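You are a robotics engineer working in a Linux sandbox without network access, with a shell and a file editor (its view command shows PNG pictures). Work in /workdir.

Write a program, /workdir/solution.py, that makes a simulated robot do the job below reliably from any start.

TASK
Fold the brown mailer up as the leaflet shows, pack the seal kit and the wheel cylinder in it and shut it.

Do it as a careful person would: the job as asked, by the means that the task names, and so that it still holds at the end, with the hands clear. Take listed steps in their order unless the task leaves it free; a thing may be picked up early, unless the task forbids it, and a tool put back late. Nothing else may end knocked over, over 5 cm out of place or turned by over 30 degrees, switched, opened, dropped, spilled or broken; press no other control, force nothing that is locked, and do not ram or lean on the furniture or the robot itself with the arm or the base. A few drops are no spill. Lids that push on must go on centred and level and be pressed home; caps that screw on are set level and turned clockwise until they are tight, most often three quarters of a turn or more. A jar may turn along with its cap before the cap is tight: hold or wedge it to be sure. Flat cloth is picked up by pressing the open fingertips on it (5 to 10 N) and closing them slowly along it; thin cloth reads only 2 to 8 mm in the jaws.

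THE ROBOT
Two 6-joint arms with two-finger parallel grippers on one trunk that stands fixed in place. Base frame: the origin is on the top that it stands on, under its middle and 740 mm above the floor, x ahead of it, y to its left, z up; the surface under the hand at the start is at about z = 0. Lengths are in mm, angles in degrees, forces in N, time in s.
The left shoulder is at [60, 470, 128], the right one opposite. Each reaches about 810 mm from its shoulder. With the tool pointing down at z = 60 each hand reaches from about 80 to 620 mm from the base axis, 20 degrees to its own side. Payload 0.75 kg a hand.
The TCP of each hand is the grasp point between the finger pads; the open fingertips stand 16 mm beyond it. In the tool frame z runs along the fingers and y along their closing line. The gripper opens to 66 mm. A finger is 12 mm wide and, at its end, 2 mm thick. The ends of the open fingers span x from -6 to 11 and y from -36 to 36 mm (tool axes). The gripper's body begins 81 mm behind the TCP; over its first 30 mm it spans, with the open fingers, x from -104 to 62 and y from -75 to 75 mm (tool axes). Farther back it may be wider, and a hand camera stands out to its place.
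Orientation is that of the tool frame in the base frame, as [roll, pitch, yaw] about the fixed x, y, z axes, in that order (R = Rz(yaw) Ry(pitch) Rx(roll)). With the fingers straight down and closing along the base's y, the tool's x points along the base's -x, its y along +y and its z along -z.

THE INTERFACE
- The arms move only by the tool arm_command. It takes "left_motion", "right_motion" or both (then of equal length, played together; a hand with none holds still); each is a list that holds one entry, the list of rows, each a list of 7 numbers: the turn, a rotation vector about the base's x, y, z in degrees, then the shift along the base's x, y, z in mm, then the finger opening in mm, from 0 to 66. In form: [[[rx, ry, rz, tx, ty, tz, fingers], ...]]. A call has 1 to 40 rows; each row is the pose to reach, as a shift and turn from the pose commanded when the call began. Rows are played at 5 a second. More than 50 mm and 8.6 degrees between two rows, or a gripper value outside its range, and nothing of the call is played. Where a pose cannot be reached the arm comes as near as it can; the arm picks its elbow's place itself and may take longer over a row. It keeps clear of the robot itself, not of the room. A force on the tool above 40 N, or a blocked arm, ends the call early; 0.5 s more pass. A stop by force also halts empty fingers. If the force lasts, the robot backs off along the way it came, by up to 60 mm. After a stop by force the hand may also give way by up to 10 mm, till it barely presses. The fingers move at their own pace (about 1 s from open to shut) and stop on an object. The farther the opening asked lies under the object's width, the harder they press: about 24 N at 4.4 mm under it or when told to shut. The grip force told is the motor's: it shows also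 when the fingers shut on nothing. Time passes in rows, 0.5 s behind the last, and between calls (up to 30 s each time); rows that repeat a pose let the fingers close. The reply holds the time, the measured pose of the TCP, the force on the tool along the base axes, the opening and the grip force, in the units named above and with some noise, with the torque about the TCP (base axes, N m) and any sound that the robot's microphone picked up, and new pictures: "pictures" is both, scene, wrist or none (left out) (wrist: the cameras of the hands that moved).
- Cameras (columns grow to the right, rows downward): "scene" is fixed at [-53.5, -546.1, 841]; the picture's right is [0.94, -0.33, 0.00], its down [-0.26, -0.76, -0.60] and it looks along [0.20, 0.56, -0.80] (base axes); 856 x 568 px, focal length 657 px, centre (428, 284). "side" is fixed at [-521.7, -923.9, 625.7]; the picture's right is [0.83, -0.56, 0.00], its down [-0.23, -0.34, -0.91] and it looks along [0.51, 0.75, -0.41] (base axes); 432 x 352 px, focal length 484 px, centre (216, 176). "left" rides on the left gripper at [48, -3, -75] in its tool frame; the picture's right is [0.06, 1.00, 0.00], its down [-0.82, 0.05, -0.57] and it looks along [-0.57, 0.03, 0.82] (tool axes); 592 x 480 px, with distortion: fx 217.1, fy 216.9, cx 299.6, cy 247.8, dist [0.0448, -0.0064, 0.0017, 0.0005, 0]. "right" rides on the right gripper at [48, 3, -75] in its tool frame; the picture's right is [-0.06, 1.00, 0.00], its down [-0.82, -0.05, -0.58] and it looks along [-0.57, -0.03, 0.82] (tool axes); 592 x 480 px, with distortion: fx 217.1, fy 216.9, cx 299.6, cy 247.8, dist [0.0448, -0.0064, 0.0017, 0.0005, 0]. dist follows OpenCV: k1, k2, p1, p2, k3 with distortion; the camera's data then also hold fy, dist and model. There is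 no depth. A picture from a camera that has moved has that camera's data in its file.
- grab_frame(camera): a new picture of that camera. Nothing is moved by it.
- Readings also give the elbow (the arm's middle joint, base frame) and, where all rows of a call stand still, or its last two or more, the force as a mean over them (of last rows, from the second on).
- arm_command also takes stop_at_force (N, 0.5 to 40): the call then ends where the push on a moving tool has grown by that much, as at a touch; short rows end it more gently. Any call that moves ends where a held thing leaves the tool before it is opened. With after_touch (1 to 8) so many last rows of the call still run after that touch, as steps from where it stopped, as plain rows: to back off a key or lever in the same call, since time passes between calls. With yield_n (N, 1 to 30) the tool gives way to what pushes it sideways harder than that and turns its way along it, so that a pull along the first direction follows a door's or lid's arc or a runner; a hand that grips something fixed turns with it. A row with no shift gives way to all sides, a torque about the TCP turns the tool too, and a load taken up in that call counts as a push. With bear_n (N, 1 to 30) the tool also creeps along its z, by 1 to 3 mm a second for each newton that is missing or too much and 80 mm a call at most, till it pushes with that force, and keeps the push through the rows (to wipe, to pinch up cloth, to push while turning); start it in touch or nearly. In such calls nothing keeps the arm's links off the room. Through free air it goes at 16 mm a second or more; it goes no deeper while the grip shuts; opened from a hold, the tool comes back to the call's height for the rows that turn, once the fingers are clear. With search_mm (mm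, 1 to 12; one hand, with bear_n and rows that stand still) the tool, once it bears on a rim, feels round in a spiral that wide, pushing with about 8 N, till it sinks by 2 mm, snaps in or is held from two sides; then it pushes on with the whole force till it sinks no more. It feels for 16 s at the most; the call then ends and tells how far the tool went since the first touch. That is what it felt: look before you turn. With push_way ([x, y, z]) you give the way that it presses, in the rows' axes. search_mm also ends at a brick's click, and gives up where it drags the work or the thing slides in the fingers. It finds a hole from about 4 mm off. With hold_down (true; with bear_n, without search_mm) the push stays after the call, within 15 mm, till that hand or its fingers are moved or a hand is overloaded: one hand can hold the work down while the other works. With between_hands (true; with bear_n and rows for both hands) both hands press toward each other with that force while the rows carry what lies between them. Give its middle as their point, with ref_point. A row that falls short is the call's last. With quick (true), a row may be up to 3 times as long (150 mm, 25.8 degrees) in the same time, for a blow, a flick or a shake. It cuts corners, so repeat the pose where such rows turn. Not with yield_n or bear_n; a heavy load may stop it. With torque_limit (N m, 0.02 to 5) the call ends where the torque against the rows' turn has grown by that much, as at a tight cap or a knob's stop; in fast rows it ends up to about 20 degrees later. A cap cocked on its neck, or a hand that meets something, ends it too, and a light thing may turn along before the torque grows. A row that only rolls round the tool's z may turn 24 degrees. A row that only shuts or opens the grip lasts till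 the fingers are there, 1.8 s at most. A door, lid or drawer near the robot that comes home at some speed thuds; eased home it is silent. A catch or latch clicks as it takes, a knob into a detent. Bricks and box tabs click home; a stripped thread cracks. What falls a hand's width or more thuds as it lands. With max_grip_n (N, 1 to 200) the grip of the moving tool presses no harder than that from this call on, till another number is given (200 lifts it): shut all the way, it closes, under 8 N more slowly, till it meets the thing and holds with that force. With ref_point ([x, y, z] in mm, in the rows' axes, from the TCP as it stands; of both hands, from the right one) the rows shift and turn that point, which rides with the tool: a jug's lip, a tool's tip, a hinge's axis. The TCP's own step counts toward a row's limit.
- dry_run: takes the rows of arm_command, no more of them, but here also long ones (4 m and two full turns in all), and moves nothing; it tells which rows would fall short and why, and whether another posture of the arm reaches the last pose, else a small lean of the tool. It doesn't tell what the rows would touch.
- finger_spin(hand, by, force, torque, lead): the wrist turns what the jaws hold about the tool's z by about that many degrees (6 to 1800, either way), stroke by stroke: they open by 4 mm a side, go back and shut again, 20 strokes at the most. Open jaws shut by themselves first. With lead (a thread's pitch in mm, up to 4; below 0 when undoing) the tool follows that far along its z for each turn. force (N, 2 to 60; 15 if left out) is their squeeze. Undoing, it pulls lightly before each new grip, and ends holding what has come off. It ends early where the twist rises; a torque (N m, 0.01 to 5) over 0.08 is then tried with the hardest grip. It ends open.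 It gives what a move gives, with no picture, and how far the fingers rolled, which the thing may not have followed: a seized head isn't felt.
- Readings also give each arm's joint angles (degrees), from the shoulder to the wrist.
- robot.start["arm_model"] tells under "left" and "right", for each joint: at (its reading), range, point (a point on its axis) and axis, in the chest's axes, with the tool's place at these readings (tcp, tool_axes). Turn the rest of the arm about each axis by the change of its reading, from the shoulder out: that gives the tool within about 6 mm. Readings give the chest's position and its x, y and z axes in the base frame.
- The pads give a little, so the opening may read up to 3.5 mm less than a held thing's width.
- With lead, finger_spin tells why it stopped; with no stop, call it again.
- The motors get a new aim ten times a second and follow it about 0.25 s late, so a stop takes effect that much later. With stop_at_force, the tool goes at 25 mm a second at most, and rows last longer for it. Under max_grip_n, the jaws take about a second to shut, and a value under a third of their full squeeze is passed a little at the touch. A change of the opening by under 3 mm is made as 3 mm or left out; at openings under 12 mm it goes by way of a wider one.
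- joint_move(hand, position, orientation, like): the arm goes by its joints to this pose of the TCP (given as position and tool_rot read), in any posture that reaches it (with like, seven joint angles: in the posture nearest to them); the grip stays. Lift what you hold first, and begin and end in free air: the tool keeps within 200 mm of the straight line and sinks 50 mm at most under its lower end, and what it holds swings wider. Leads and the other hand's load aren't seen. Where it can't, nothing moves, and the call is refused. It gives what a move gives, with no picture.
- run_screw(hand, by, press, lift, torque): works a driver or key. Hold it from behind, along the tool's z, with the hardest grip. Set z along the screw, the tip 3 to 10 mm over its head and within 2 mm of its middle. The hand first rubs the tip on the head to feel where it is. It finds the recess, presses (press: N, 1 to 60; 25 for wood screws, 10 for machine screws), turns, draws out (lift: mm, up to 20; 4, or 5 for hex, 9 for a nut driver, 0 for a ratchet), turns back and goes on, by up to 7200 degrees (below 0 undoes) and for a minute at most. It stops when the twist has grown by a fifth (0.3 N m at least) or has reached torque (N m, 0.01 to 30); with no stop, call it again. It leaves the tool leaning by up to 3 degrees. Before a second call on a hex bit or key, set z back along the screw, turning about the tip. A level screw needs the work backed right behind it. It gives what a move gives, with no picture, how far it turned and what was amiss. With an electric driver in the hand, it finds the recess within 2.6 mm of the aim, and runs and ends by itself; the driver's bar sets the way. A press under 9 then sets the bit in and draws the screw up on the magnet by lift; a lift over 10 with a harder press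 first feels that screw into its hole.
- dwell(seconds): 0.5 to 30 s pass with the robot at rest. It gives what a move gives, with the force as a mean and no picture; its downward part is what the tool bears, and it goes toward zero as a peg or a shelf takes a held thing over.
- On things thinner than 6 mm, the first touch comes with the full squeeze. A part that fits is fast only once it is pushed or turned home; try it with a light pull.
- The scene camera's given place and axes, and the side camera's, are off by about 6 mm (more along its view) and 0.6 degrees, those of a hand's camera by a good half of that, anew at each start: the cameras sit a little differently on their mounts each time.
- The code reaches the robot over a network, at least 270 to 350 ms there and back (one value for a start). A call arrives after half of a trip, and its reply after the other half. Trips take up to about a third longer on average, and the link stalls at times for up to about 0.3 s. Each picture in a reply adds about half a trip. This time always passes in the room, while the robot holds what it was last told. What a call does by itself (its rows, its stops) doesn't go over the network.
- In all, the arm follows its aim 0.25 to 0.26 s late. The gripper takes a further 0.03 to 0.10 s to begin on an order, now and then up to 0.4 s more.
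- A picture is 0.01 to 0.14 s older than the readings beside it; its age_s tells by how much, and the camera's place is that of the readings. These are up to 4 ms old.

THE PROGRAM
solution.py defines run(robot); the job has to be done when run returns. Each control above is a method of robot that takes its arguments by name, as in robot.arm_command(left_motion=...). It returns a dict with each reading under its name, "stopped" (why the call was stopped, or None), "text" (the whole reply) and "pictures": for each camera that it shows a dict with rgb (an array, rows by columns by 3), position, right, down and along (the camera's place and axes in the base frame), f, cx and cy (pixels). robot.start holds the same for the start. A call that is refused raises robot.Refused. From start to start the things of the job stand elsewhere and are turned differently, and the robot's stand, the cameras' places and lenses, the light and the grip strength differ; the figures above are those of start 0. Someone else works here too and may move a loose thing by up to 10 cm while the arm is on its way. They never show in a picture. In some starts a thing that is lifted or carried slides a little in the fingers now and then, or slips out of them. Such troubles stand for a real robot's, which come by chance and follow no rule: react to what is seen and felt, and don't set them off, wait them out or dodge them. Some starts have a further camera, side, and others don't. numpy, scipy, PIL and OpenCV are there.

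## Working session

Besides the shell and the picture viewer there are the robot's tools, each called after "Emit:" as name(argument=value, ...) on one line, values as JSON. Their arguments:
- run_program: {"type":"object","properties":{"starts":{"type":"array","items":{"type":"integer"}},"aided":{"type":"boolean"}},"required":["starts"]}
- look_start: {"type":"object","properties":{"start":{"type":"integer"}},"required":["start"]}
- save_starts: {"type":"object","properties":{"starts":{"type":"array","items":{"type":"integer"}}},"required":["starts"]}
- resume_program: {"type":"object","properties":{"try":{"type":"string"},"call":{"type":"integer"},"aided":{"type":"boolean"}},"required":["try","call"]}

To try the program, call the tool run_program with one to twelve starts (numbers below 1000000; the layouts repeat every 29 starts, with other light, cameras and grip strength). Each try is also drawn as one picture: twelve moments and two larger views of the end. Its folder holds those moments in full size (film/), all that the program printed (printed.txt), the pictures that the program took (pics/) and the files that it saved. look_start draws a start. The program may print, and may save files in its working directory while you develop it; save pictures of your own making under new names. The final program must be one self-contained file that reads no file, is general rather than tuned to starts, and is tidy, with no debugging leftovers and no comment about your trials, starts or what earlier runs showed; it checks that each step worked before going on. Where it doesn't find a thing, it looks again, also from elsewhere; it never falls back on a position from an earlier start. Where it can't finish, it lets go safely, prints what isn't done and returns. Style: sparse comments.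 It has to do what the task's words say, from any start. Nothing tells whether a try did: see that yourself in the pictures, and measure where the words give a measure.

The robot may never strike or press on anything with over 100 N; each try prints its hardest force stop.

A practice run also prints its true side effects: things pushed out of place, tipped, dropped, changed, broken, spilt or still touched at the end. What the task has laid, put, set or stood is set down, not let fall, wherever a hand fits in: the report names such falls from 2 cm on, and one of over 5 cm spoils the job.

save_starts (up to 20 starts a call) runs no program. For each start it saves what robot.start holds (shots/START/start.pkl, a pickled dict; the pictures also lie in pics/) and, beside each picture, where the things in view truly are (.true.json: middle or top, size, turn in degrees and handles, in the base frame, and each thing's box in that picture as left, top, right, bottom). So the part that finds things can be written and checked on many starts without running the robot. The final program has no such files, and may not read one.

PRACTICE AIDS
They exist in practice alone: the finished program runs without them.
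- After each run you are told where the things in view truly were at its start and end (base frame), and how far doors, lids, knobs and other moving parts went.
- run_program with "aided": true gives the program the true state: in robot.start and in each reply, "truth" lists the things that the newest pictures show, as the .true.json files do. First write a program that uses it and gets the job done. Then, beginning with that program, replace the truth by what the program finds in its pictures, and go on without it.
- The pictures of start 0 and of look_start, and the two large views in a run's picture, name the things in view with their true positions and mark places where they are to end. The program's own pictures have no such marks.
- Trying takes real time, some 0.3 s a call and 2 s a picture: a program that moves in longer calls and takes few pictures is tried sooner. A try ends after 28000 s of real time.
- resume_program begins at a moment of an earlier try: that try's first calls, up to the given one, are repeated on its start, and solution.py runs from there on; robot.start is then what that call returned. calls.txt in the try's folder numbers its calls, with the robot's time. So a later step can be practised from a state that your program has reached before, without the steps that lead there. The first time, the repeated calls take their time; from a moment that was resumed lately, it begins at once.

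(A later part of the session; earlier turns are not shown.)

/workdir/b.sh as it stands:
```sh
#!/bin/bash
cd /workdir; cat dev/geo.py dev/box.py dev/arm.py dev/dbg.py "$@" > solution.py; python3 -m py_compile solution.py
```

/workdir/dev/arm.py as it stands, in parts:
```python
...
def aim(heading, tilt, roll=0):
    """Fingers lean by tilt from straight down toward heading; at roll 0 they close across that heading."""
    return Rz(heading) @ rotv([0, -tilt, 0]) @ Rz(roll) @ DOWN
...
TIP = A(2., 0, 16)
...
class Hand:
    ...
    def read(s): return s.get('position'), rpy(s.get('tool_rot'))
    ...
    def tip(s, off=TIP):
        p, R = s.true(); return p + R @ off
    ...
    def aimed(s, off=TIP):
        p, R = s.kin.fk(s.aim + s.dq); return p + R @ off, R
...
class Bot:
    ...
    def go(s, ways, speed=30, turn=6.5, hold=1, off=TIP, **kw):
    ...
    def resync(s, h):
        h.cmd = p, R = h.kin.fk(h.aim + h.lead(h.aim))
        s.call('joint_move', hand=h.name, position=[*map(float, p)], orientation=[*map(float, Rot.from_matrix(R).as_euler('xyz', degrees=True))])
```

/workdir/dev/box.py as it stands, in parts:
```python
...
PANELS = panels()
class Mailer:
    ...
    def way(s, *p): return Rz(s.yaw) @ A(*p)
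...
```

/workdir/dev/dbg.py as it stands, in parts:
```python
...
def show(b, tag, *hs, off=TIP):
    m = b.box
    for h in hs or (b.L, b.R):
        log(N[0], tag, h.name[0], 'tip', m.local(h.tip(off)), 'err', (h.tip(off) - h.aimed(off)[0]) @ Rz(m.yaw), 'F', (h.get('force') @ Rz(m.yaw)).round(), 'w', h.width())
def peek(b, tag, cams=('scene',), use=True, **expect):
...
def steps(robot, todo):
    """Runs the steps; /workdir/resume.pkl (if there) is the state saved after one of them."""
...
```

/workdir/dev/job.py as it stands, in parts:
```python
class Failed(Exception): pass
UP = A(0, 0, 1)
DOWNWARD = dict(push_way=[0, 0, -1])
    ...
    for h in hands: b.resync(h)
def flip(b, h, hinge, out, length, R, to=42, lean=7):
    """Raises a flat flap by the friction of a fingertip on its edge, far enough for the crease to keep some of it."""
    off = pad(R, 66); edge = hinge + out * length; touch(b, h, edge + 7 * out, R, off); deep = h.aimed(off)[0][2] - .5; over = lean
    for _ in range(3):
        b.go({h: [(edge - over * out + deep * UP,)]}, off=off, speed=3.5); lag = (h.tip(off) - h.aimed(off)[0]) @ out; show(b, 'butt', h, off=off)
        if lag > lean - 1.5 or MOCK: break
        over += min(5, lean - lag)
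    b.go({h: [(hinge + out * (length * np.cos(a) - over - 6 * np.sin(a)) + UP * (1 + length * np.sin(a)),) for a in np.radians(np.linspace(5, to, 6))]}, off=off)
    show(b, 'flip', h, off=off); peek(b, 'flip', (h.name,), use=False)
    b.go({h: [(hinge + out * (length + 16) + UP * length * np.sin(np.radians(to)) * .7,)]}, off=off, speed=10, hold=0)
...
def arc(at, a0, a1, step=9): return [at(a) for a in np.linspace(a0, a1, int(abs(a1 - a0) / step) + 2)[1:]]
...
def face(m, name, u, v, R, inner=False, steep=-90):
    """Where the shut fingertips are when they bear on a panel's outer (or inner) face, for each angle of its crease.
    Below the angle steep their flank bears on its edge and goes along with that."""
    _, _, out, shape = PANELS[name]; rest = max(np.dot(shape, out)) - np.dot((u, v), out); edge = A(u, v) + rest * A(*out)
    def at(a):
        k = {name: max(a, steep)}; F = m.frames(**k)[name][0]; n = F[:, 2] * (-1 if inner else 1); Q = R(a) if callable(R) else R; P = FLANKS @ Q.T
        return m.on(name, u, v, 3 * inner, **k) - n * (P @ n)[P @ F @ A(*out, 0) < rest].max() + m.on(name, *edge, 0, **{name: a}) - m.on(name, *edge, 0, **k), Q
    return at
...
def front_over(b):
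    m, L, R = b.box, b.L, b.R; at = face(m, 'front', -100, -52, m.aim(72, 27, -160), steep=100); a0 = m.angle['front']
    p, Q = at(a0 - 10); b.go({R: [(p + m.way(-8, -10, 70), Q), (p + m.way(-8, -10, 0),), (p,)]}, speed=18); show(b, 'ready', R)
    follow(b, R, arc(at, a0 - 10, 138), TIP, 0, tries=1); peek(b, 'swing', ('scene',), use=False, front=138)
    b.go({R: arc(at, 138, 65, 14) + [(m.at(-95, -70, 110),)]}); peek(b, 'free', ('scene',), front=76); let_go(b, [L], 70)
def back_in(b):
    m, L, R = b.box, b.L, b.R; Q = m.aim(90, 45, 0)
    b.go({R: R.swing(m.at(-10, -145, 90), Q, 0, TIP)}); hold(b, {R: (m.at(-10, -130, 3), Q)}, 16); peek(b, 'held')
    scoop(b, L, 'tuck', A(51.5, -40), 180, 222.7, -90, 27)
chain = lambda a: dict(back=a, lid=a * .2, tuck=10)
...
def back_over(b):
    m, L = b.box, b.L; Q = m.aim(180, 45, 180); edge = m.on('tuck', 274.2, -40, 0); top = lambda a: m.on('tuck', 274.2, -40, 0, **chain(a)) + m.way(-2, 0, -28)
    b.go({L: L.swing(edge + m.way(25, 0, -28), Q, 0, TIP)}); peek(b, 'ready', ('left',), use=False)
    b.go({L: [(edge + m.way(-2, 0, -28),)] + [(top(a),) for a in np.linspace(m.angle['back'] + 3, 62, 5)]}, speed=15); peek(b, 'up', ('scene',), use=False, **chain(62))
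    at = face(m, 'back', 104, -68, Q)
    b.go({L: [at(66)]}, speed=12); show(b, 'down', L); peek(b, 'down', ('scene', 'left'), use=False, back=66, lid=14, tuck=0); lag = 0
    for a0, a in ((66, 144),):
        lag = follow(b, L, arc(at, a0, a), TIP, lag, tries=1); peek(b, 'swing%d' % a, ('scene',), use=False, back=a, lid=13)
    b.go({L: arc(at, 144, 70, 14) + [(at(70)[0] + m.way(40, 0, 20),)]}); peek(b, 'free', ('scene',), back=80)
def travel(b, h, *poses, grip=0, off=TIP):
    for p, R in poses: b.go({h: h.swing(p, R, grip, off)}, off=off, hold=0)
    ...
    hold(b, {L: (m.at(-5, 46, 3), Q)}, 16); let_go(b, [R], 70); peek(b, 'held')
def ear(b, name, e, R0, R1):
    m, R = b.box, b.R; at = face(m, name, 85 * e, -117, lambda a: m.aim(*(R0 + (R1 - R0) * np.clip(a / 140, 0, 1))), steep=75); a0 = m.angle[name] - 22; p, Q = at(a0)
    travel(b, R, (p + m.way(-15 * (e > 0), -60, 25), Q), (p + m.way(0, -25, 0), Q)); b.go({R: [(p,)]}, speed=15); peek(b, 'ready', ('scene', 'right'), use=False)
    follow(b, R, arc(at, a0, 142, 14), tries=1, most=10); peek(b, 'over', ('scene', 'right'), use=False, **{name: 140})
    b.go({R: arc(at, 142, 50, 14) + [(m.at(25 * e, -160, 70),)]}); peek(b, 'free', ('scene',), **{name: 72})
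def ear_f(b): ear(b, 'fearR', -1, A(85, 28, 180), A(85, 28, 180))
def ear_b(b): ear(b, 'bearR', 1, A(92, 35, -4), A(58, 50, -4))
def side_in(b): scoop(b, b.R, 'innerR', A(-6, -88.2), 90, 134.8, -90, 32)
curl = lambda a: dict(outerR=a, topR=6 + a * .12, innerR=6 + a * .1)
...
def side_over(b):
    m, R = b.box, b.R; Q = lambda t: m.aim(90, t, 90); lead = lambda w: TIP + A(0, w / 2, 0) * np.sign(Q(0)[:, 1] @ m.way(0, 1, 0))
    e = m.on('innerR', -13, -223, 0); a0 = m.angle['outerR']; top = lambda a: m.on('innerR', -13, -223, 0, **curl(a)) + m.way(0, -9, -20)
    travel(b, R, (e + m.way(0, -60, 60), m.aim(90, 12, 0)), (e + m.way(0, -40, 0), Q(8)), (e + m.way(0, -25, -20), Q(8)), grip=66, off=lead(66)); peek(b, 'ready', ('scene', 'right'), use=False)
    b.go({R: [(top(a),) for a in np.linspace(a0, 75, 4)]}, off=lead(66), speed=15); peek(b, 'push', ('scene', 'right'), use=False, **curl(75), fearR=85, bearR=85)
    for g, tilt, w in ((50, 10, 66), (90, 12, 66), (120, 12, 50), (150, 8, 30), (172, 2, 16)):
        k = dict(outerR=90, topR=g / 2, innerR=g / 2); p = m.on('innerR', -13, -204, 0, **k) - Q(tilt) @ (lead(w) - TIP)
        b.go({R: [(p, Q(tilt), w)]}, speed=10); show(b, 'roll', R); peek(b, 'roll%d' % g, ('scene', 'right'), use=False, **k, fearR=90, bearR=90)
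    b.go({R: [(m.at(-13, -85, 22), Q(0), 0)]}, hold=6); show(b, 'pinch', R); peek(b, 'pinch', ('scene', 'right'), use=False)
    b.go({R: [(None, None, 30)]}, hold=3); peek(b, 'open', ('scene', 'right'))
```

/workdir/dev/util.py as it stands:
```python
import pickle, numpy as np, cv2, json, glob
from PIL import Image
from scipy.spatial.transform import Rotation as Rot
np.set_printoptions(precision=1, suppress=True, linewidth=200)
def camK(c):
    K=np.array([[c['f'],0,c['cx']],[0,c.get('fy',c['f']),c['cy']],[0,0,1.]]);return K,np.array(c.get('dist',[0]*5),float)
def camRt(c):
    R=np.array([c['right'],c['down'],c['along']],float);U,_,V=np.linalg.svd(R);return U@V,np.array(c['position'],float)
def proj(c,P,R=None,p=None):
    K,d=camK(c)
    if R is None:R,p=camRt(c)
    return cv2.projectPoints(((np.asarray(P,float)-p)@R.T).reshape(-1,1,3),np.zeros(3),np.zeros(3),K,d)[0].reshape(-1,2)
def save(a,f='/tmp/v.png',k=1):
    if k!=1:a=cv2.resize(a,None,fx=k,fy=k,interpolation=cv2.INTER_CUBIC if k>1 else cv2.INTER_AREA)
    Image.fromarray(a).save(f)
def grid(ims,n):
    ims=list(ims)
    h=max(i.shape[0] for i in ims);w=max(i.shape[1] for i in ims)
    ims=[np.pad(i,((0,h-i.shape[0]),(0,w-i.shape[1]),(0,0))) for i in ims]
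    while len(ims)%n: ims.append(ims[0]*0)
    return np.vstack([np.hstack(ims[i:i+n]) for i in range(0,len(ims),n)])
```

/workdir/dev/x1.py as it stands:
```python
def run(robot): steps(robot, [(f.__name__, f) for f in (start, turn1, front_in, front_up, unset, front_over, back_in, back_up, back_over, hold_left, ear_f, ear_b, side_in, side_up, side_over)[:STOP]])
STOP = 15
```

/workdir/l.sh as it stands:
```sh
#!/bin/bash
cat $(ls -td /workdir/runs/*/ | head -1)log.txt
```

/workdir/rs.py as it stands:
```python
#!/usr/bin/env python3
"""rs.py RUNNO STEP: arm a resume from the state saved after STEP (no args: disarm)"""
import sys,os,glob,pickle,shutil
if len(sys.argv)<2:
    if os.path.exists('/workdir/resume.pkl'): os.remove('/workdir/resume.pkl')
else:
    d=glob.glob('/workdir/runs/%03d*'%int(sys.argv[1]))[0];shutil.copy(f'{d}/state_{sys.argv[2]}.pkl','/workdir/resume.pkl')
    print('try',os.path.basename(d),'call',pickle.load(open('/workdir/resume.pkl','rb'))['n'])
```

Emit:
resume_program(try="040_start0", call=87, aided=true)

```text
start 0: the program ran to its end; ended at 432 s after 194 calls; force stops 0; side effects: parcel is still touched; parcel right inner is still touched; picture: runs/042_start0/film.png
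truly, at the start (base frame, mm): brown mailer middle [159.0, 145.0, 2.0], turned -79.0 degrees; seal kit middle [77.0, -302.0, 20.0], turned 164.0 degrees; brown mailer inside top [163.0, 146.0, 3.0], turned -79.0 degrees; wheel cylinder middle [104.0, -210.0, 25.0], turned 164.0 degrees; brown mailer right lid wing middle [341.0, 77.0, 2.0], turned to 0.0 degrees (shut 90.0, open 0.0); brown mailer right back ear middle [260.0, 55.0, 2.0], turned to 0.0 degrees (shut 90.0, open 0.0); brown mailer lid middle [322.0, 176.0, 2.0], turned to -0.0 degrees (shut 90.0, open 0.0); brown mailer tuck flap middle [399.0, 191.0, 2.0], turned to -0.0 degrees (shut 90.0, open 0.0); brown mailer back wall middle [241.0, 161.0, 2.0], turned to -0.0 degrees (shut 90.0, open 0.0); blue shorts middle [345.0, -374.0, 33.0], its own corners (two of the hem, then the upper outer ends) [[337.0, -426.0, 1.0], [454.0, -421.0, 1.0], [468.0, -313.0, 3.0], [319.0, -286.0, 3.0]], the middle of its top edge [424.0, -358.0, 1.0], 18% lying open; box leaflet middle [577.0, 127.0, 133.0], turned -96.0 degrees; brown mailer right outer wall middle [182.0, 26.0, 2.0], turned to -0.0 degrees (shut 90.0, open 0.0); brown mailer right wall top middle [188.0, -9.0, 2.0], turned to -0.0 degrees (shut 90.0, open 0.0); brown mailer right inner wall middle [195.0, -43.0, 2.0], turned to -0.0 degrees (shut 90.0, open 0.0); brown mailer left lid wing middle [303.0, 275.0, 2.0], turned to 0.0 degrees (shut 90.0, open 0.0); brown mailer left back ear middle [220.0, 266.0, 2.0], turned to 0.0 degrees (shut 90.0, open 0.0)
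truly, at the end (base frame, mm): brown mailer middle [134.0, 135.0, 2.0], turned -52.0 degrees; seal kit middle [77.0, -302.0, 20.0], turned 164.0 degrees; brown mailer inside top [137.0, 137.0, 3.0], turned -52.0 degrees; wheel cylinder middle [104.0, -210.0, 25.0], turned 164.0 degrees; brown mailer right inner wall middle [180.0, 77.0, 40.0], turned to 107.8 degrees (shut 90.0, open 0.0); brown mailer right outer wall middle [189.0, 65.0, 34.0], turned to 88.9 degrees (shut 90.0, open 0.0); brown mailer right front ear middle [150.0, 39.0, 40.0], turned to 88.8 degrees (shut 90.0, open 0.0); brown mailer right wall top middle [188.0, 67.0, 69.0], turned to 55.3 degrees (shut 90.0, open 0.0); brown mailer right back ear middle [224.0, 97.0, 40.0], turned to 88.8 degrees (shut 90.0, open 0.0); brown mailer left outer wall middle [60.0, 230.0, 2.0], turned to 0.2 degrees (shut 90.0, open 0.0); brown mailer front wall middle [81.0, 93.0, 29.0], turned to 60.0 degrees (shut 90.0, open 0.0); brown mailer back wall middle [188.0, 177.0, 30.0], turned to 59.7 degrees (shut 90.0, open 0.0); brown mailer left front ear middle [15.0, 178.0, 28.0], turned to -0.9 degrees (shut 90.0, open 0.0); brown mailer left back ear middle [121.0, 261.0, 28.0], turned to -0.5 degrees (shut 90.0, open 0.0); brown mailer left wall top middle [37.0, 258.0, 2.0], turned to -0.0 degrees (shut 90.0, open 0.0); brown mailer left inner wall middle [16.0, 286.0, 2.0], turned to -0.0 degrees (shut 90.0, open 0.0)
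truly, parts that move: brown mailer right lid wing turns from 90 (shut) to 0 (open) degrees: 0 at the start, -1.4 to 7.1 on the way, -1.3 at the end; brown mailer right back ear turns from 90 (shut) to 0 (open) degrees: 0 at the start, -6.4 to 145 on the way, 88.8 at the end; brown mailer lid turns from 90 (shut) to 0 (open) degrees: -0 at the start, -0.9 to 14.6 on the way, 0 at the end; brown mailer tuck flap turns from 90 (shut) to 0 (open) degrees: -0 at the start, -0 to 5.6 on the way, 1 at the end; brown mailer back wall turns from 90 (shut) to 0 (open) degrees: -0 at the start, -0 to 139.8 on the way, 59.7 at the end; brown mailer right outer wall turns from 90 (shut) to 0 (open) degrees: -0 at the start, -0.1 to 101.1 on the way, 88.9 at the end; brown mailer right wall top turns from 90 (shut) to 0 (open) degrees: -0 at the start, -0.4 to 61.9 on the way, 55.3 at the end; brown mailer right inner wall turns from 90 (shut) to 0 (open) degrees: -0 at the start, -0.3 to 117.8 on the way, 107.8 at the end
```

```bash
cd /workdir && ./l.sh | cut -c1-230 | grep -v "lack" | tail -62; ./v.py w=400 n=4 push_s roll50_s roll90_s roll120_s roll150_s roll172_s pinch_s open_s
```

```text
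131 flip l tip [241.5 -40.9 105.7] err [ 1.3 -0.9  3.6] F [ 1. -2. -9.] w 65.9
132 flip t 203.9 ([133.0, 137.0, 2.0], 37.0, 0) front=72 back=2 fearR=5
134 let t 206.5 ([133.0, 137.0, 2.0], 37.0, 0) front=72 back=2 fearR=5
  touch l z -0.8 give 0.44 pen 2.7 F [0.7 2.6 9.8]
139 under l tip [258.5 -41.2   0.8] err [ 1.3 -1.2  3. ] F [ 11. -10.  -2.] w 65.9
== back_up
140 up l tip [121.8 -39.2 193.1] err [0.3 0.8 3.3] F [ 4. -4. -4.] w 65.9
142 up t 221.3 ([133.0, 136.0, 2.0], 37.0, 1) front=72 back=62 lid=11 tuck=4 fearR=5
144 free t 226.8 ([133.0, 136.0, 2.0], 37.0, 0) front=72 back=27 fearR=5
== back_over
146 ready t 231.5 ([133.0, 136.0, 2.0], 37.0, 0) front=72 back=27 fearR=5
148 up t 236.5 ([133.0, 136.0, 2.0], 37.0, 0) front=72 back=68 lid=8 tuck=2 fearR=6
149 down l tip [ 81.7 -68.9  47.5] err [-0.2 -0.9  2. ] F [ 2. -3.  5.] w 0.0
151 down t 240.6 ([133.0, 136.0, 2.0], 37.0, 0) front=72 back=65 lid=6 fearR=6
162 swing144 t 253.0 ([133.0, 136.0, 2.0], 37.0, 0) front=72 back=140 bearL=-6 fearR=6 bearR=-6
164 free t 256.1 ([133.0, 136.0, 2.0], 37.0, 0) front=72 back=73 fearR=6
== hold_left
  hold l [-0.5 -1.5  1. ] F [-2.4  7.4 20.2] [0.01, -0.02, 0.14]
174 held t 278.9 ([133.0, 136.0, 2.0], 37.0, 0) front=72 back=73 fearR=6
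== ear_f
179 ready t 289.4 ([133.0, 135.0, 2.0], 37.0, 0) front=72 back=73 fearR=6
194 over t 305.4 ([133.0, 135.0, 2.0], 37.0, 0) front=63 back=73 fearR=136
196 free t 309.2 ([133.0, 135.0, 2.0], 37.0, 0) front=63 back=73 fearR=75
== ear_b
201 ready t 319.8 ([133.0, 135.0, 2.0], 37.0, 0) front=63 back=73
216 over t 336.4 ([133.0, 135.0, 2.0], 37.0, 0) front=63 back=65 fearR=75 bearR=145
218 free t 340.3 ([133.0, 135.0, 2.0], 37.0, 0) front=63 back=61 fearR=75 bearR=81
== side_in
220 before t 345.1 ([133.0, 135.0, 2.0], 37.0, 0) front=63 back=61 fearR=75 bearR=81
  touch r z 0.1 give 0.68 pen 3.7 F [-1.6 -4.1 11.3]
226 butt r tip [  -4.9 -226.3    0.9] err [  1.1 -10.3   4.4] F [-16. -15.  10.] w 65.9
227 flip r tip [  -8.9 -194.5   67.5] err [-2.9 -2.1 -4.9] F [-0. -0. -9.] w 65.9
228 flip t 358.2 ([133.0, 135.0, 2.0], 37.0, 0) front=63 back=61 fearR=75 bearR=81
230 let t 360.7 ([133.0, 135.0, 2.0], 37.0, 0) front=63 back=61 fearR=75 bearR=81
  touch r z 0.1 give 0.68 pen 3.6 F [ 3.9  3.3 17.5]
236 butt r tip [  -5.5 -226.7    0.7] err [  0.5 -10.7   4.2] F [-18. -16.  13.] w 65.9
237 flip r tip [  -7.  -197.7   66.2] err [-1.  -5.4 -6.2] F [ 0. -3. -7.] w 65.9
238 flip t 373.1 ([133.0, 134.0, 2.0], 37.0, 0) front=63 back=61 fearR=74 bearR=81 outerR=14 topR=22 innerR=16
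240 let t 375.6 ([133.0, 134.0, 2.0], 37.0, 0) front=63 back=61 fearR=74 bearR=81 topR=6 innerR=2
  touch r z -0.2 give 0.67 pen 3.3 F [-2.5 -9.  12.1]
246 under r tip [  -3.5 -213.5    1. ] err [ 2.5 -7.9  3.2] F [-11. -13.  14.] w 65.9
== side_up
247 up r tip [ -9.4 -72.5 102.7] err [-3.4 -2.1 -6. ] F [-14. -11.   0.] w 65.9
249 up t 391.6 ([133.0, 134.0, 2.0], 37.0, 0) front=63 back=61 fearR=93 bearR=92 outerR=92 topR=15 innerR=9
252 free t 396.0 ([133.0, 134.0, 2.0], 37.0, 0) front=63 back=61 fearR=75 bearR=81 outerR=45 topR=8 innerR=4
== side_over
257 ready t 406.1 ([133.0, 134.0, 2.0], 37.0, 0) front=63 back=61 outerR=45 topR=8 innerR=4
260 push t 409.8 ([133.0, 134.0, 2.0], 37.0, 0) front=63 back=61 fearR=84 bearR=84 outerR=80 topR=12 innerR=7
261 roll r tip [-14.4 -88.8  90. ] err [-1.4 -3.7 -6.4] F [-17. -16.  -4.] w 65.6
263 roll50 t 412.9 ([133.0, 134.0, 2.0], 37.0, 0) front=62 back=60 fearR=111 bearR=110 outerR=100 topR=20 innerR=12
264 roll r tip [-13.2 -72.   65.4] err [-0.2 -0.3 -0.6] F [3. 0. 6.] w 65.9
266 roll90 t 415.8 ([133.0, 134.0, 2.0], 37.0, 0) front=60 back=59 fearR=113 bearR=112 outerR=101 topR=60 innerR=15
267 roll r tip [-12.7 -65.8  47.4] err [0.3 2.1 3.4] F [ 4.  2. 10.] w 50.8
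269 roll120 t 418.5 ([133.0, 134.0, 2.0], 37.0, 0) front=60 back=60 fearR=108 bearR=108 outerR=99 topR=61 innerR=52
270 roll r tip [-16.3 -75.8  24.3] err [-3.3 -2.6 -4.5] F [-16. -15.   0.] w 28.4
272 roll150 t 421.5 ([133.0, 134.0, 2.0], 37.0, 0) front=60 back=58 fearR=88 bearR=88 outerR=88 topR=61 innerR=96
273 >> stopped in row 3 (right hand): the held thing left the tool; the commanded pose is now the measured one
273 roll r tip [-15.9 -82.   22.6] err [0. 0. 0.] F [7. 6. 3.] w 14.3
275 roll172 t 424.3 ([133.0, 134.0, 2.0], 37.0, 0) front=60 back=59 fearR=90 bearR=90 outerR=90 topR=61 innerR=112
276 pinch r tip [-13.6 -85.1  22.7] err [-0.6 -0.1  0.7] F [-14. -13.   0.] w 8.1
278 pinch t 427.6 ([134.0, 135.0, 2.0], 38.0, 0) front=60 back=60 fearR=90 bearR=90 outerR=90 topR=62 innerR=118
281 open t 430.4 ([134.0, 135.0, 2.0], 38.0, 0) front=60 back=60 fearR=89 bearR=89 outerR=89 topR=55 innerR=108
```

View /tmp/v.png

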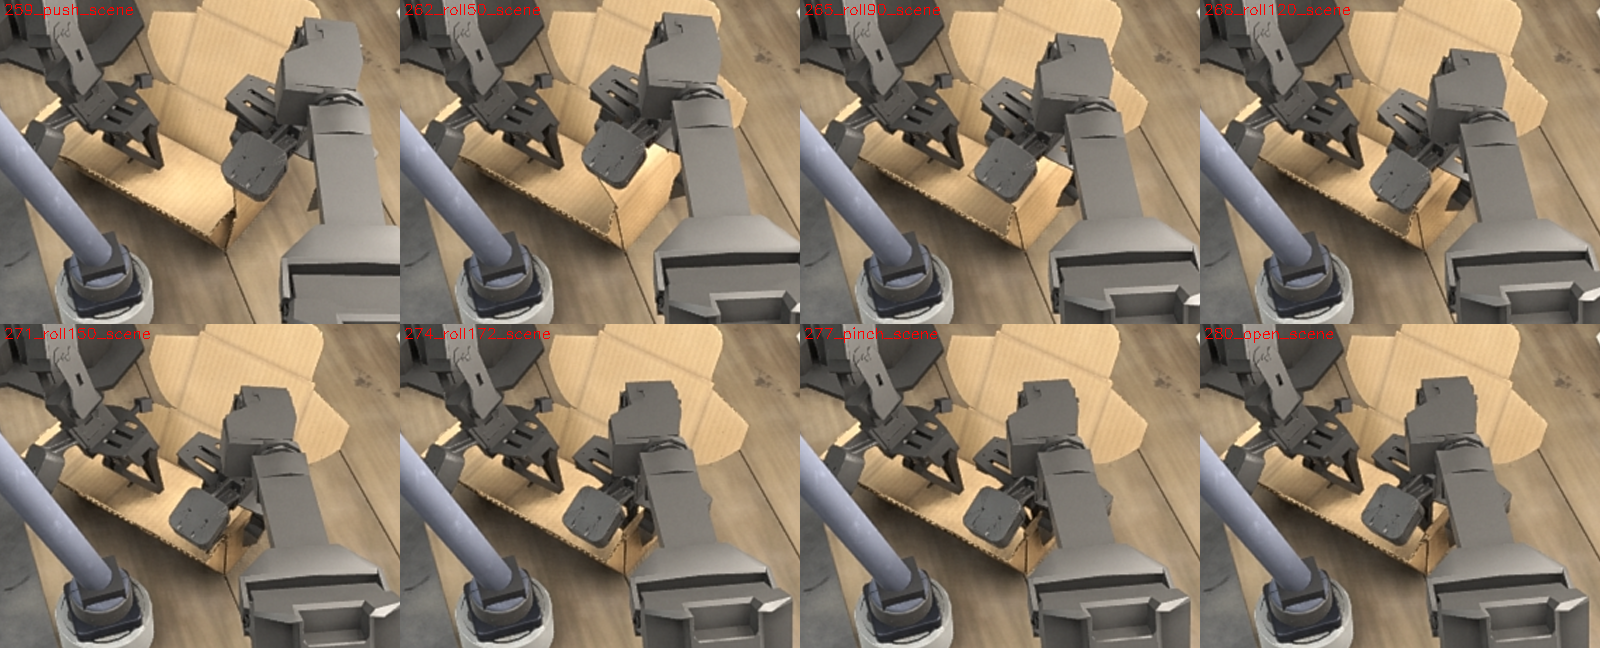

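```bash
cd /workdir && ./l.sh | cut -c1-200 | head -24; ./v.py w=592 n=2 roll120_r roll172_r pinch_r open_r
```

```text
== back_in
  hold r [ 3.   4.2 -1.4] F [-4.2 -9.  19.2] [-0.01, 0.27, 0.32]
93 held t 142.4 ([136.0, 138.0, 2.0], 35.0, 0) front=73 fearR=5
95 before t 145.6 ([136.0, 138.0, 2.0], 35.0, 0) front=72 fearR=5
  touch l z -0.1 give 0.46 pen 3.4 F [-4.6  1.5 10.1]
101 butt l tip [274.  -41.3   0.3] err [ 6.8 -1.3  3.8] F [ 11. -10.  -2.] w 65.9
102 flip l tip [242.1 -41.1 107.2] err [ 1.9 -1.1  5.1] F [ 1. -1. -8.] w 65.9
103 flip t 158.4 ([136.0, 138.0, 2.0], 36.0, 0) front=72 fearR=5
105 let t 160.9 ([136.0, 138.0, 2.0], 36.0, 0) front=72 fearR=5
  touch l z -0.3 give 0.45 pen 3.2 F [-0.2 -0.7 13.8]
110 butt l tip [272.9 -40.7   0.3] err [ 5.7 -0.7  3.8] F [ 10. -10.  -1.] w 65.9
111 flip l tip [241.7 -41.2 104.6] err [ 1.5 -1.2  2.5] F [ 1. -1. -8.] w 65.9
112 flip t 172.8 ([135.0, 138.0, 2.0], 36.0, 0) front=72 fearR=5
114 let t 175.7 ([135.0, 138.0, 2.0], 36.0, 0) front=72 fearR=5
  touch l z -0.1 give 0.44 pen 3.4 F [-0.5  3.1 12.8]
120 butt l tip [272.9 -40.7   0.3] err [ 5.7 -0.7  3.8] F [ 13. -11.  -3.] w 65.9
121 flip l tip [245.2 -40.2 104.5] err [ 5.  -0.2  2.4] F [ 4. -1. -8.] w 65.9
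122 flip t 188.6 ([134.0, 137.0, 2.0], 36.0, 0) front=72 back=17 lid=15 tuck=6 fearR=5
124 let t 191.1 ([134.0, 137.0, 2.0], 36.0, 0) front=72 fearR=5
  touch l z -0.3 give 0.45 pen 3.2 F [ 3.4  0.5 14.3]
130 butt l tip [273.6 -41.6   0.6] err [ 6.4 -1.6  4.1] F [ 11. -11.  -3.] w 65.9
131 flip l tip [241.5 -40.9 105.7] err [ 1.3 -0.9  3.6] F [ 1. -2. -9.] w 65.9
132 flip t 203.9 ([133.0, 137.0, 2.0], 37.0, 0) front=72 back=2 fearR=5
134 let t 206.5 ([133.0, 137.0, 2.0], 37.0, 0) front=72 back=2 fearR=5
```

View /tmp/v.png

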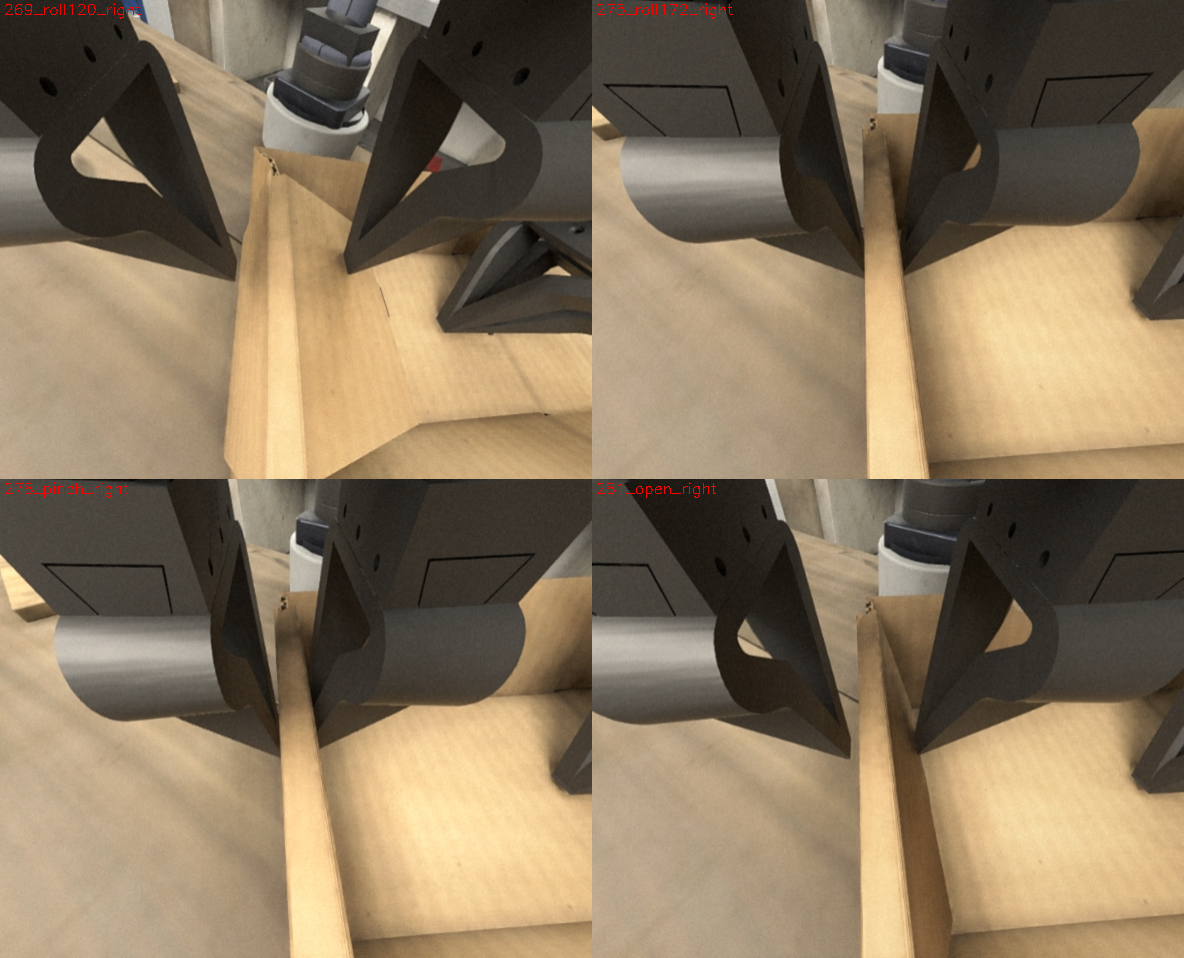

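```bash
cd /workdir
cat > dev/x2.py <<'E'
def drag(b):
    m, R = b.box, b.R; Q = m.aim(90, 0, 90)
    for g, f in ((8, 16), (200, 28)):
        b.go({R: [(None, None, 24), (m.at(-13, -84, 36), Q, 24)]}, hold=2)
        b.go({R: [(None, None, 0)]}, hold=8, max_grip_n=g); show(b, 'pinch', R); peek(b, 'pinch', ('right',), use=False)
        for k in range(3):
            b.go({R: [(R.aimed()[0] - 5 * UP,)]}, hold=1, speed=4); show(b, 'down', R); peek(b, 'down', ('right',), use=False)
        b.go({R: [(R.aimed()[0],)]}, hold=8, bear_n=f, **DOWNWARD); show(b, 'bear', R); peek(b, 'bear', ('right', 'scene'), use=False)
        b.go({R: [(None, None, 24)]}, hold=4); peek(b, 'open', ('right',), use=False); b.go({R: [(R.tip() + 20 * UP,)]}); b.resync(R)
def run(robot): steps(robot, [('side_over', None), ('drag', drag)])
E
./b.sh dev/job.py dev/x2.py; ./rs.py 42 side_over
```

```text
try 042_start0 call 281
```

Emit:
resume_program(try="042_start0", call=281, aided=true)

```text
start 0: the program ran to its end; ended at 473 s after 32 calls; force stops 0; side effects: parcel is still touched; parcel right inner is still touched; picture: runs/043_start0/film.png
truly, at the start (base frame, mm): brown mailer middle [159.0, 145.0, 2.0], turned -79.0 degrees; seal kit middle [77.0, -302.0, 20.0], turned 164.0 degrees; brown mailer inside top [163.0, 146.0, 3.0], turned -79.0 degrees; wheel cylinder middle [104.0, -210.0, 25.0], turned 164.0 degrees; brown mailer right lid wing middle [341.0, 77.0, 2.0], turned to 0.0 degrees (shut 90.0, open 0.0); brown mailer right back ear middle [260.0, 55.0, 2.0], turned to 0.0 degrees (shut 90.0, open 0.0); brown mailer lid middle [322.0, 176.0, 2.0], turned to -0.0 degrees (shut 90.0, open 0.0); brown mailer tuck flap middle [399.0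, 191.0, 2.0], turned to -0.0 degrees (shut 90.0, open 0.0); brown mailer back wall middle [241.0, 161.0, 2.0], turned to -0.0 degrees (shut 90.0, open 0.0); blue shorts middle [345.0, -374.0, 33.0], its own corners (two of the hem, then the upper outer ends) [[337.0, -426.0, 1.0], [454.0, -421.0, 1.0], [468.0, -313.0, 3.0], [319.0, -286.0, 3.0]], the middle of its top edge [424.0, -358.0, 1.0], 18% lying open; box leaflet middle [577.0, 127.0, 133.0], turned -96.0 degrees; brown mailer right outer wall middle [182.0, 26.0, 2.0], turned to -0.0 degrees (shut 90.0, open 0.0); brown mailer right wall top middle [188.0, -9.0, 2.0], turned to -0.0 degrees (shut 90.0, open 0.0); brown mailer right inner wall middle [195.0, -43.0, 2.0], turned to -0.0 degrees (shut 90.0, open 0.0); brown mailer left lid wing middle [303.0, 275.0, 2.0], turned to 0.0 degrees (shut 90.0, open 0.0); brown mailer left back ear middle [220.0, 266.0, 2.0], turned to 0.0 degrees (shut 90.0, open 0.0)
truly, at the end (base frame, mm): brown mailer middle [138.0, 142.0, 2.0], turned -50.0 degrees; seal kit middle [77.0, -302.0, 20.0], turned 164.0 degrees; brown mailer inside top [141.0, 145.0, 3.0], turned -50.0 degrees; wheel cylinder middle [104.0, -210.0, 25.0], turned 164.0 degrees; brown mailer right front ear middle [157.0, 47.0, 40.0], turned to 89.8 degrees (shut 90.0, open 0.0); brown mailer right outer wall middle [195.0, 75.0, 34.0], turned to 90.3 degrees (shut 90.0, open 0.0); brown mailer right inner wall middle [191.0, 81.0, 38.0], turned to 119.2 degrees (shut 90.0, open 0.0); brown mailer right wall top middle [193.0, 77.0, 68.0], turned to 57.7 degrees (shut 90.0, open 0.0); brown mailer right back ear middle [229.0, 108.0, 40.0], turned to 89.8 degrees (shut 90.0, open 0.0); brown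 mailer left outer wall middle [60.0, 234.0, 2.0], turned to 0.2 degrees (shut 90.0, open 0.0); brown mailer front wall middle [87.0, 99.0, 29.0], turned to 60.3 degrees (shut 90.0, open 0.0); brown mailer left front ear middle [18.0, 181.0, 28.0], turned to -0.9 degrees (shut 90.0, open 0.0); brown mailer back wall middle [190.0, 186.0, 30.0], turned to 60.2 degrees (shut 90.0, open 0.0); brown mailer left back ear middle [120.0, 268.0, 28.0], turned to -0.5 degrees (shut 90.0, open 0.0); brown mailer left wall top middle [37.0, 262.0, 2.0], turned to -0.0 degrees (shut 90.0, open 0.0); brown mailer left inner wall middle [14.0, 288.0, 2.0], turned to -0.0 degrees (shut 90.0, open 0.0)
truly, parts that move: brown mailer right lid wing turns from 90 (shut) to 0 (open) degrees: 0 at the start, -1.4 to 7.1 on the way, -1.3 at the end; brown mailer right back ear turns from 90 (shut) to 0 (open) degrees: 0 at the start, -6.4 to 145 on the way, 89.8 at the end; brown mailer lid turns from 90 (shut) to 0 (open) degrees: -0 at the start, -0.9 to 14.6 on the way, 0 at the end; brown mailer tuck flap turns from 90 (shut) to 0 (open) degrees: -0 at the start, -0 to 5.6 on the way, 1 at the end; brown mailer back wall turns from 90 (shut) to 0 (open) degrees: -0 at the start, -0 to 139.8 on the way, 60.2 at the end; brown mailer right outer wall turns from 90 (shut) to 0 (open) degrees: -0 at the start, -0.1 to 101.1 on the way, 90.3 at the end; brown mailer right wall top turns from 90 (shut) to 0 (open) degrees: -0 at the start, -0.4 to 61.9 on the way, 57.7 at the end; brown mailer right inner wall turns from 90 (shut) to 0 (open) degrees: -0 at the start, -0.3 to 120.4 on the way, 119.2 at the end
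```

```bash
cd /workdir && ./l.sh | cut -c1-200; ./v.py w=520 n=3 bear open
```

```text
== drag
283 pinch r tip [ -9.5 -85.3  42. ] err [ 3.5 -1.3  6. ] F [-14. -12.  -0.] w 9.5
284 pinch t 437.9 ([136.0, 136.0, 2.0], 40.0, 0) front=60 back=60 fearR=90 bearR=90 outerR=90 topR=58 innerR=120
285 down r tip [ -6.5 -84.3  39.1] err [ 6.5 -0.3  8.1] F [ 8.  5. 10.] w 9.2
286 down t 439.9 ([136.0, 138.0, 2.0], 40.0, 0) front=60 back=60 fearR=90 bearR=90 outerR=90 topR=60 innerR=119
287 down r tip [ -6.3 -84.1  39. ] err [ 6.7 -0.1 13. ] F [12.  7. 17.] w 8.4
288 down t 441.8 ([136.0, 138.0, 2.0], 40.0, 0) front=60 back=60 fearR=90 bearR=90 outerR=90 topR=61 innerR=119
289 down r tip [ -5.8 -84.   38.2] err [ 7.2  0.  17.1] F [ 8.  5. 20.] w 8.4
290 down t 443.8 ([136.0, 138.0, 2.0], 40.0, 0) front=60 back=60 fearR=90 bearR=90 outerR=90 topR=61 innerR=119
291 bear r tip [ -5.4 -83.6  37. ] err [ 7.6  0.5 15.9] F [ 9.  5. 19.] w 8.4
293 bear t 447.0 ([136.0, 139.0, 2.0], 40.0, 0) front=60 back=60 fearR=90 bearR=90 outerR=90 topR=61 innerR=118
295 open t 450.0 ([136.0, 139.0, 2.0], 40.0, 0) front=60 back=60 fearR=89 bearR=89 outerR=89 topR=55 innerR=111
299 pinch r tip [-11.7 -85.2  29.3] err [ 1.3 -1.2 -6.7] F [12. 11. -0.] w 8.1
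300 pinch t 458.1 ([138.0, 138.0, 2.0], 40.0, 0) front=60 back=60 fearR=90 bearR=90 outerR=90 topR=59 innerR=120
301 down r tip [-12.  -84.9  28.9] err [ 1.  -0.9 -2.1] F [10.  7. 15.] w 8.1
302 down t 460.0 ([138.0, 139.0, 2.0], 40.0, 0) front=60 back=60 fearR=90 bearR=90 outerR=90 topR=60 innerR=120
303 down r tip [-11.9 -84.6  28.8] err [ 1.1 -0.6  2.8] F [ 0. -1. 17.] w 8.1
304 down t 461.9 ([138.0, 139.0, 2.0], 40.0, 0) front=60 back=60 fearR=90 bearR=90 outerR=90 topR=60 innerR=119
305 down r tip [-11.  -84.   28.7] err [ 2.  -0.   7.7] F [ 6.  4. 22.] w 8.4
306 down t 463.9 ([138.0, 140.0, 2.0], 40.0, 0) front=60 back=60 fearR=90 bearR=90 outerR=90 topR=61 innerR=119
307 bear r tip [ -7.7 -82.3  24.8] err [5.3 1.7 3.8] F [ 1.  1. 29.] w 8.4
309 bear t 467.0 ([138.0, 142.0, 2.0], 40.0, 0) front=60 back=60 fearR=90 bearR=90 outerR=90 topR=62 innerR=118
311 open t 470.0 ([138.0, 142.0, 2.0], 40.0, 0) front=60 back=60 fearR=90 bearR=90 outerR=90 topR=58 innerR=117
```

View /tmp/v.png

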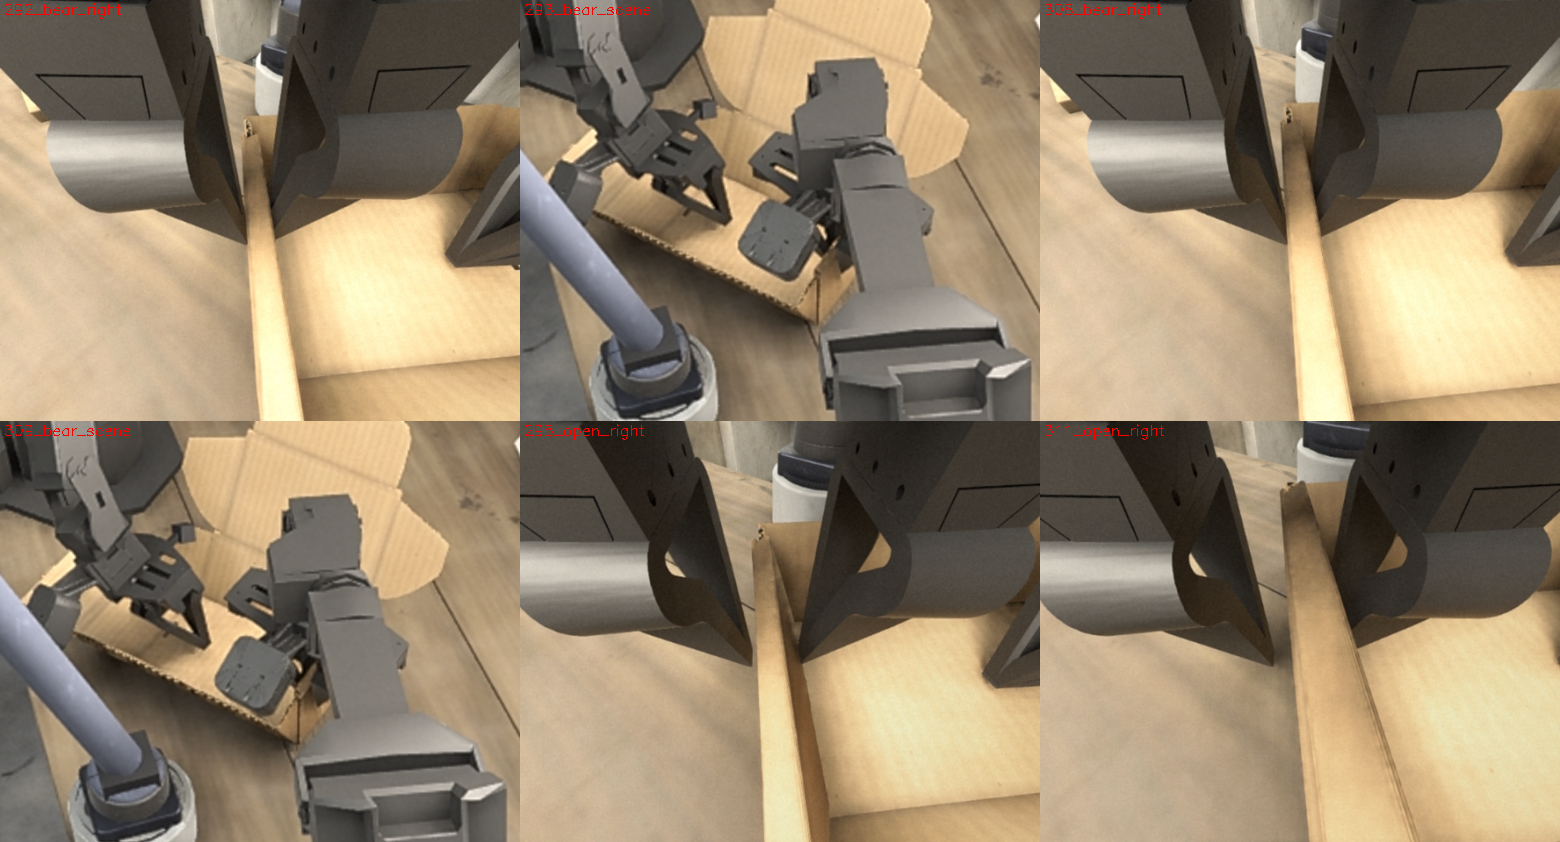

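```bash
cd /workdir
python3 - <<'E'
s=open('dev/job.py').read()
s=s.replace("def flip(b, h, hinge, out, length, R, to=42, lean=7):","def flip(b, h, hinge, out, length, R, to=42, lean=10):")
a=s.index("    for _ in range(3):\n        b.go({h: [(edge - over");e=s.index("    show(b, 'flip', h, off=off)")
s=s[:a]+"""    b.go({h: [(edge - lean * out + deep * UP,)]}, off=off, speed=3.5); show(b, 'butt', h, off=off)
    b.go({h: [(hinge + out * (length * np.cos(a) - lean - 3 - 3 * np.sin(a)) + UP * (1 + length * np.sin(a)),) for a in np.radians(np.linspace(to / 8, to, 6))]}, off=off)
"""+s[e:]
s=s.replace("; deep = h.aimed(off)[0][2] - .5; over = lean","; deep = h.aimed(off)[0][2] + .5")
s=s.replace("180, 222.7, -90, 27)","180, 222.7, -90, 32)")
s=s.replace("arc(at, a0 - 10, 138), TIP","arc(at, a0 - 10, 152), TIP").replace("use=False, front=138)","use=False, front=152)").replace("arc(at, 138, 65, 14)","arc(at, 152, 70, 14)").replace("front=76)","front=82)")
s=s.replace("((66, 144),)","((66, 154),)").replace("arc(at, 144, 70, 14)","arc(at, 154, 70, 14)").replace("back=80)","back=82)")
a=s.index("def ear(b");e=s.index("def ear_f")
s=s[:a]+'''def ear(b, name, e, R0, R1):
    m, R = b.box, b.R; wall = PANELS[name][0]; m.angle[wall] = 88
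    at = face(m, name, 78 * e, -120, lambda a: m.aim(*(R0 + (R1 - R0) * np.clip(a / 130, 0, 1))), steep=75); a0 = m.angle[name] - 30; p, Q = at(a0)
    travel(b, R, (p + m.way(-15 * (e > 0), -60, 25), Q), (p + m.way(0, -25, 0), Q)); b.go({R: [(p,)]}, speed=15); peek(b, 'ready', ('scene',), use=False)
    for a in (30, 60, 90, 110, 130):
        b.go({R: arc(at, a0, a, 14)}); a0 = a; show(b, 'ear', R); peek(b, 'over%d' % a, ('scene',), use=False, **{name: a})
    b.go({R: arc(at, 130, 50, 14) + [(m.at(25 * e, -160, 70),)]}); peek(b, 'free', ('scene',), **{name: 70})
'''+s[e:]
s=s.replace("((50, 10, 66), (90, 12, 66), (120, 12, 50), (150, 8, 30), (172, 2, 16))","((50, 10, 66), (90, 12, 66), (120, 12, 50), (150, 8, 30), (165, 4, 20), (172, 2, 16))")
s=s.replace("b.go({R: [(m.at(-13, -85, 22), Q(0), 0)]}, hold=6)","b.go({R: [(m.at(-13, -85, 22), Q(0), 0)]}, hold=8)")
open('dev/job.py','w').write(s)
E
./rs.py; ./b.sh dev/job.py dev/x1.py && OWN=1 ./mock.py 0 2>&1 | grep -v ' $' | cut -c1-150| tail -50
```

```text
free rfix:11(tip/polefoot) lbox:10(finger/back)
unset-14 lbox:10(finger/back) rbox:10(finger/fearR)
back lbox:10(finger/back)
free lbox:10(finger/back)
swing rfix:18(finger/polefoot) lbox:-0(finger/front) rbox:8(finger/front)
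free lbox:10(finger/back)
held rbox:5(finger/outerR)
before rbox:5(finger/outerR)
flip rbox:5(finger/outerR)
let rbox:5(finger/outerR)
up lbox:7(finger/tuck) rbox:5(finger/outerR)
free rbox:5(finger/outerR)
ready rbox:5(finger/outerR)
up lbox:3(finger/tuck) rbox:5(finger/outerR)
down lbox:6(cam/wingR) rbox:5(finger/outerR)
swing154 hh:13(rail/rail) rbox:5(finger/outerR)
free hh:20(rail/rail) rbox:5(finger/outerR)
held lway:11(cam/tuck) lbox:8(rail/front)
ready lbox:4(rail/front)
over30 lbox:4(rail/front) rbox:5(finger/fearR)
over60 lbox:4(rail/front) rbox:7(finger/fearR)
over90 lbox:4(rail/front) rbox:-0(rail/wingR)
over110 lbox:4(rail/front) rbox:-1(rail/wingR)
over130 lbox:4(rail/front) rbox:-1(rail/wingR)
free lbox:4(rail/front)
ready lbox:2(cam/wingL)
over30 lbox:2(cam/wingL) rbox:3(finger/bearR)
over60 lbox:2(cam/wingL) rbox:3(finger/bearR)
over90 lbox:2(cam/wingL) rbox:3(finger/fearR)
over110 lbox:2(cam/wingL) rbox:-9(finger/fearR)
over130 rwp:11(/) lbox:2(cam/wingL) rbox:-12(finger/fearR)
free lbox:2(cam/wingL)
before lbox:2(cam/wingL)
flip lbox:2(cam/wingL)
let lbox:2(cam/wingL)
up lbox:2(cam/wingL) rbox:-1(finger/tuck)
free lbox:2(cam/wingL)
ready rway:3(tip/innerR) lbox:2(cam/wingL) rbox:11(finger/innerR)
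push lbox:2(cam/wingL) rbox:-0(finger/innerR)
roll50 lbox:2(cam/wingL) rbox:5(finger/innerR)
roll90 lbox:2(cam/wingL) rbox:-6(cam/wingR)
roll120 lbox:2(cam/wingL) rbox:-6(cam/wingR)
roll150 lbox:2(cam/wingL) rbox:-3(cam/wingR)
roll165 hh:24(rail/rail) lbox:2(cam/wingL) rbox:-1(cam/wingR)
roll172 hh:23(rail/rail) lbox:2(cam/wingL) rbox:-1(cam/wingR)
pinch hh:23(rail/rail) lbox:2(cam/wingL) rbox:-6(finger/innerR)
open lbox:2(cam/wingL) rbox:-1(cam/wingR)
mock ok
left [ 11. -23.  62. -57.  36. -62.] [106.  23. 142.  69. 108. 171.] maxstep [ 5.  5.  9.  8.  8. 12.]
right [  44.    4.   48.    2.   21. -160.] [ 81.  50. 115.  81.  85. 119.] maxstep [ 3.  6.  7. 10.  6. 10.]
```

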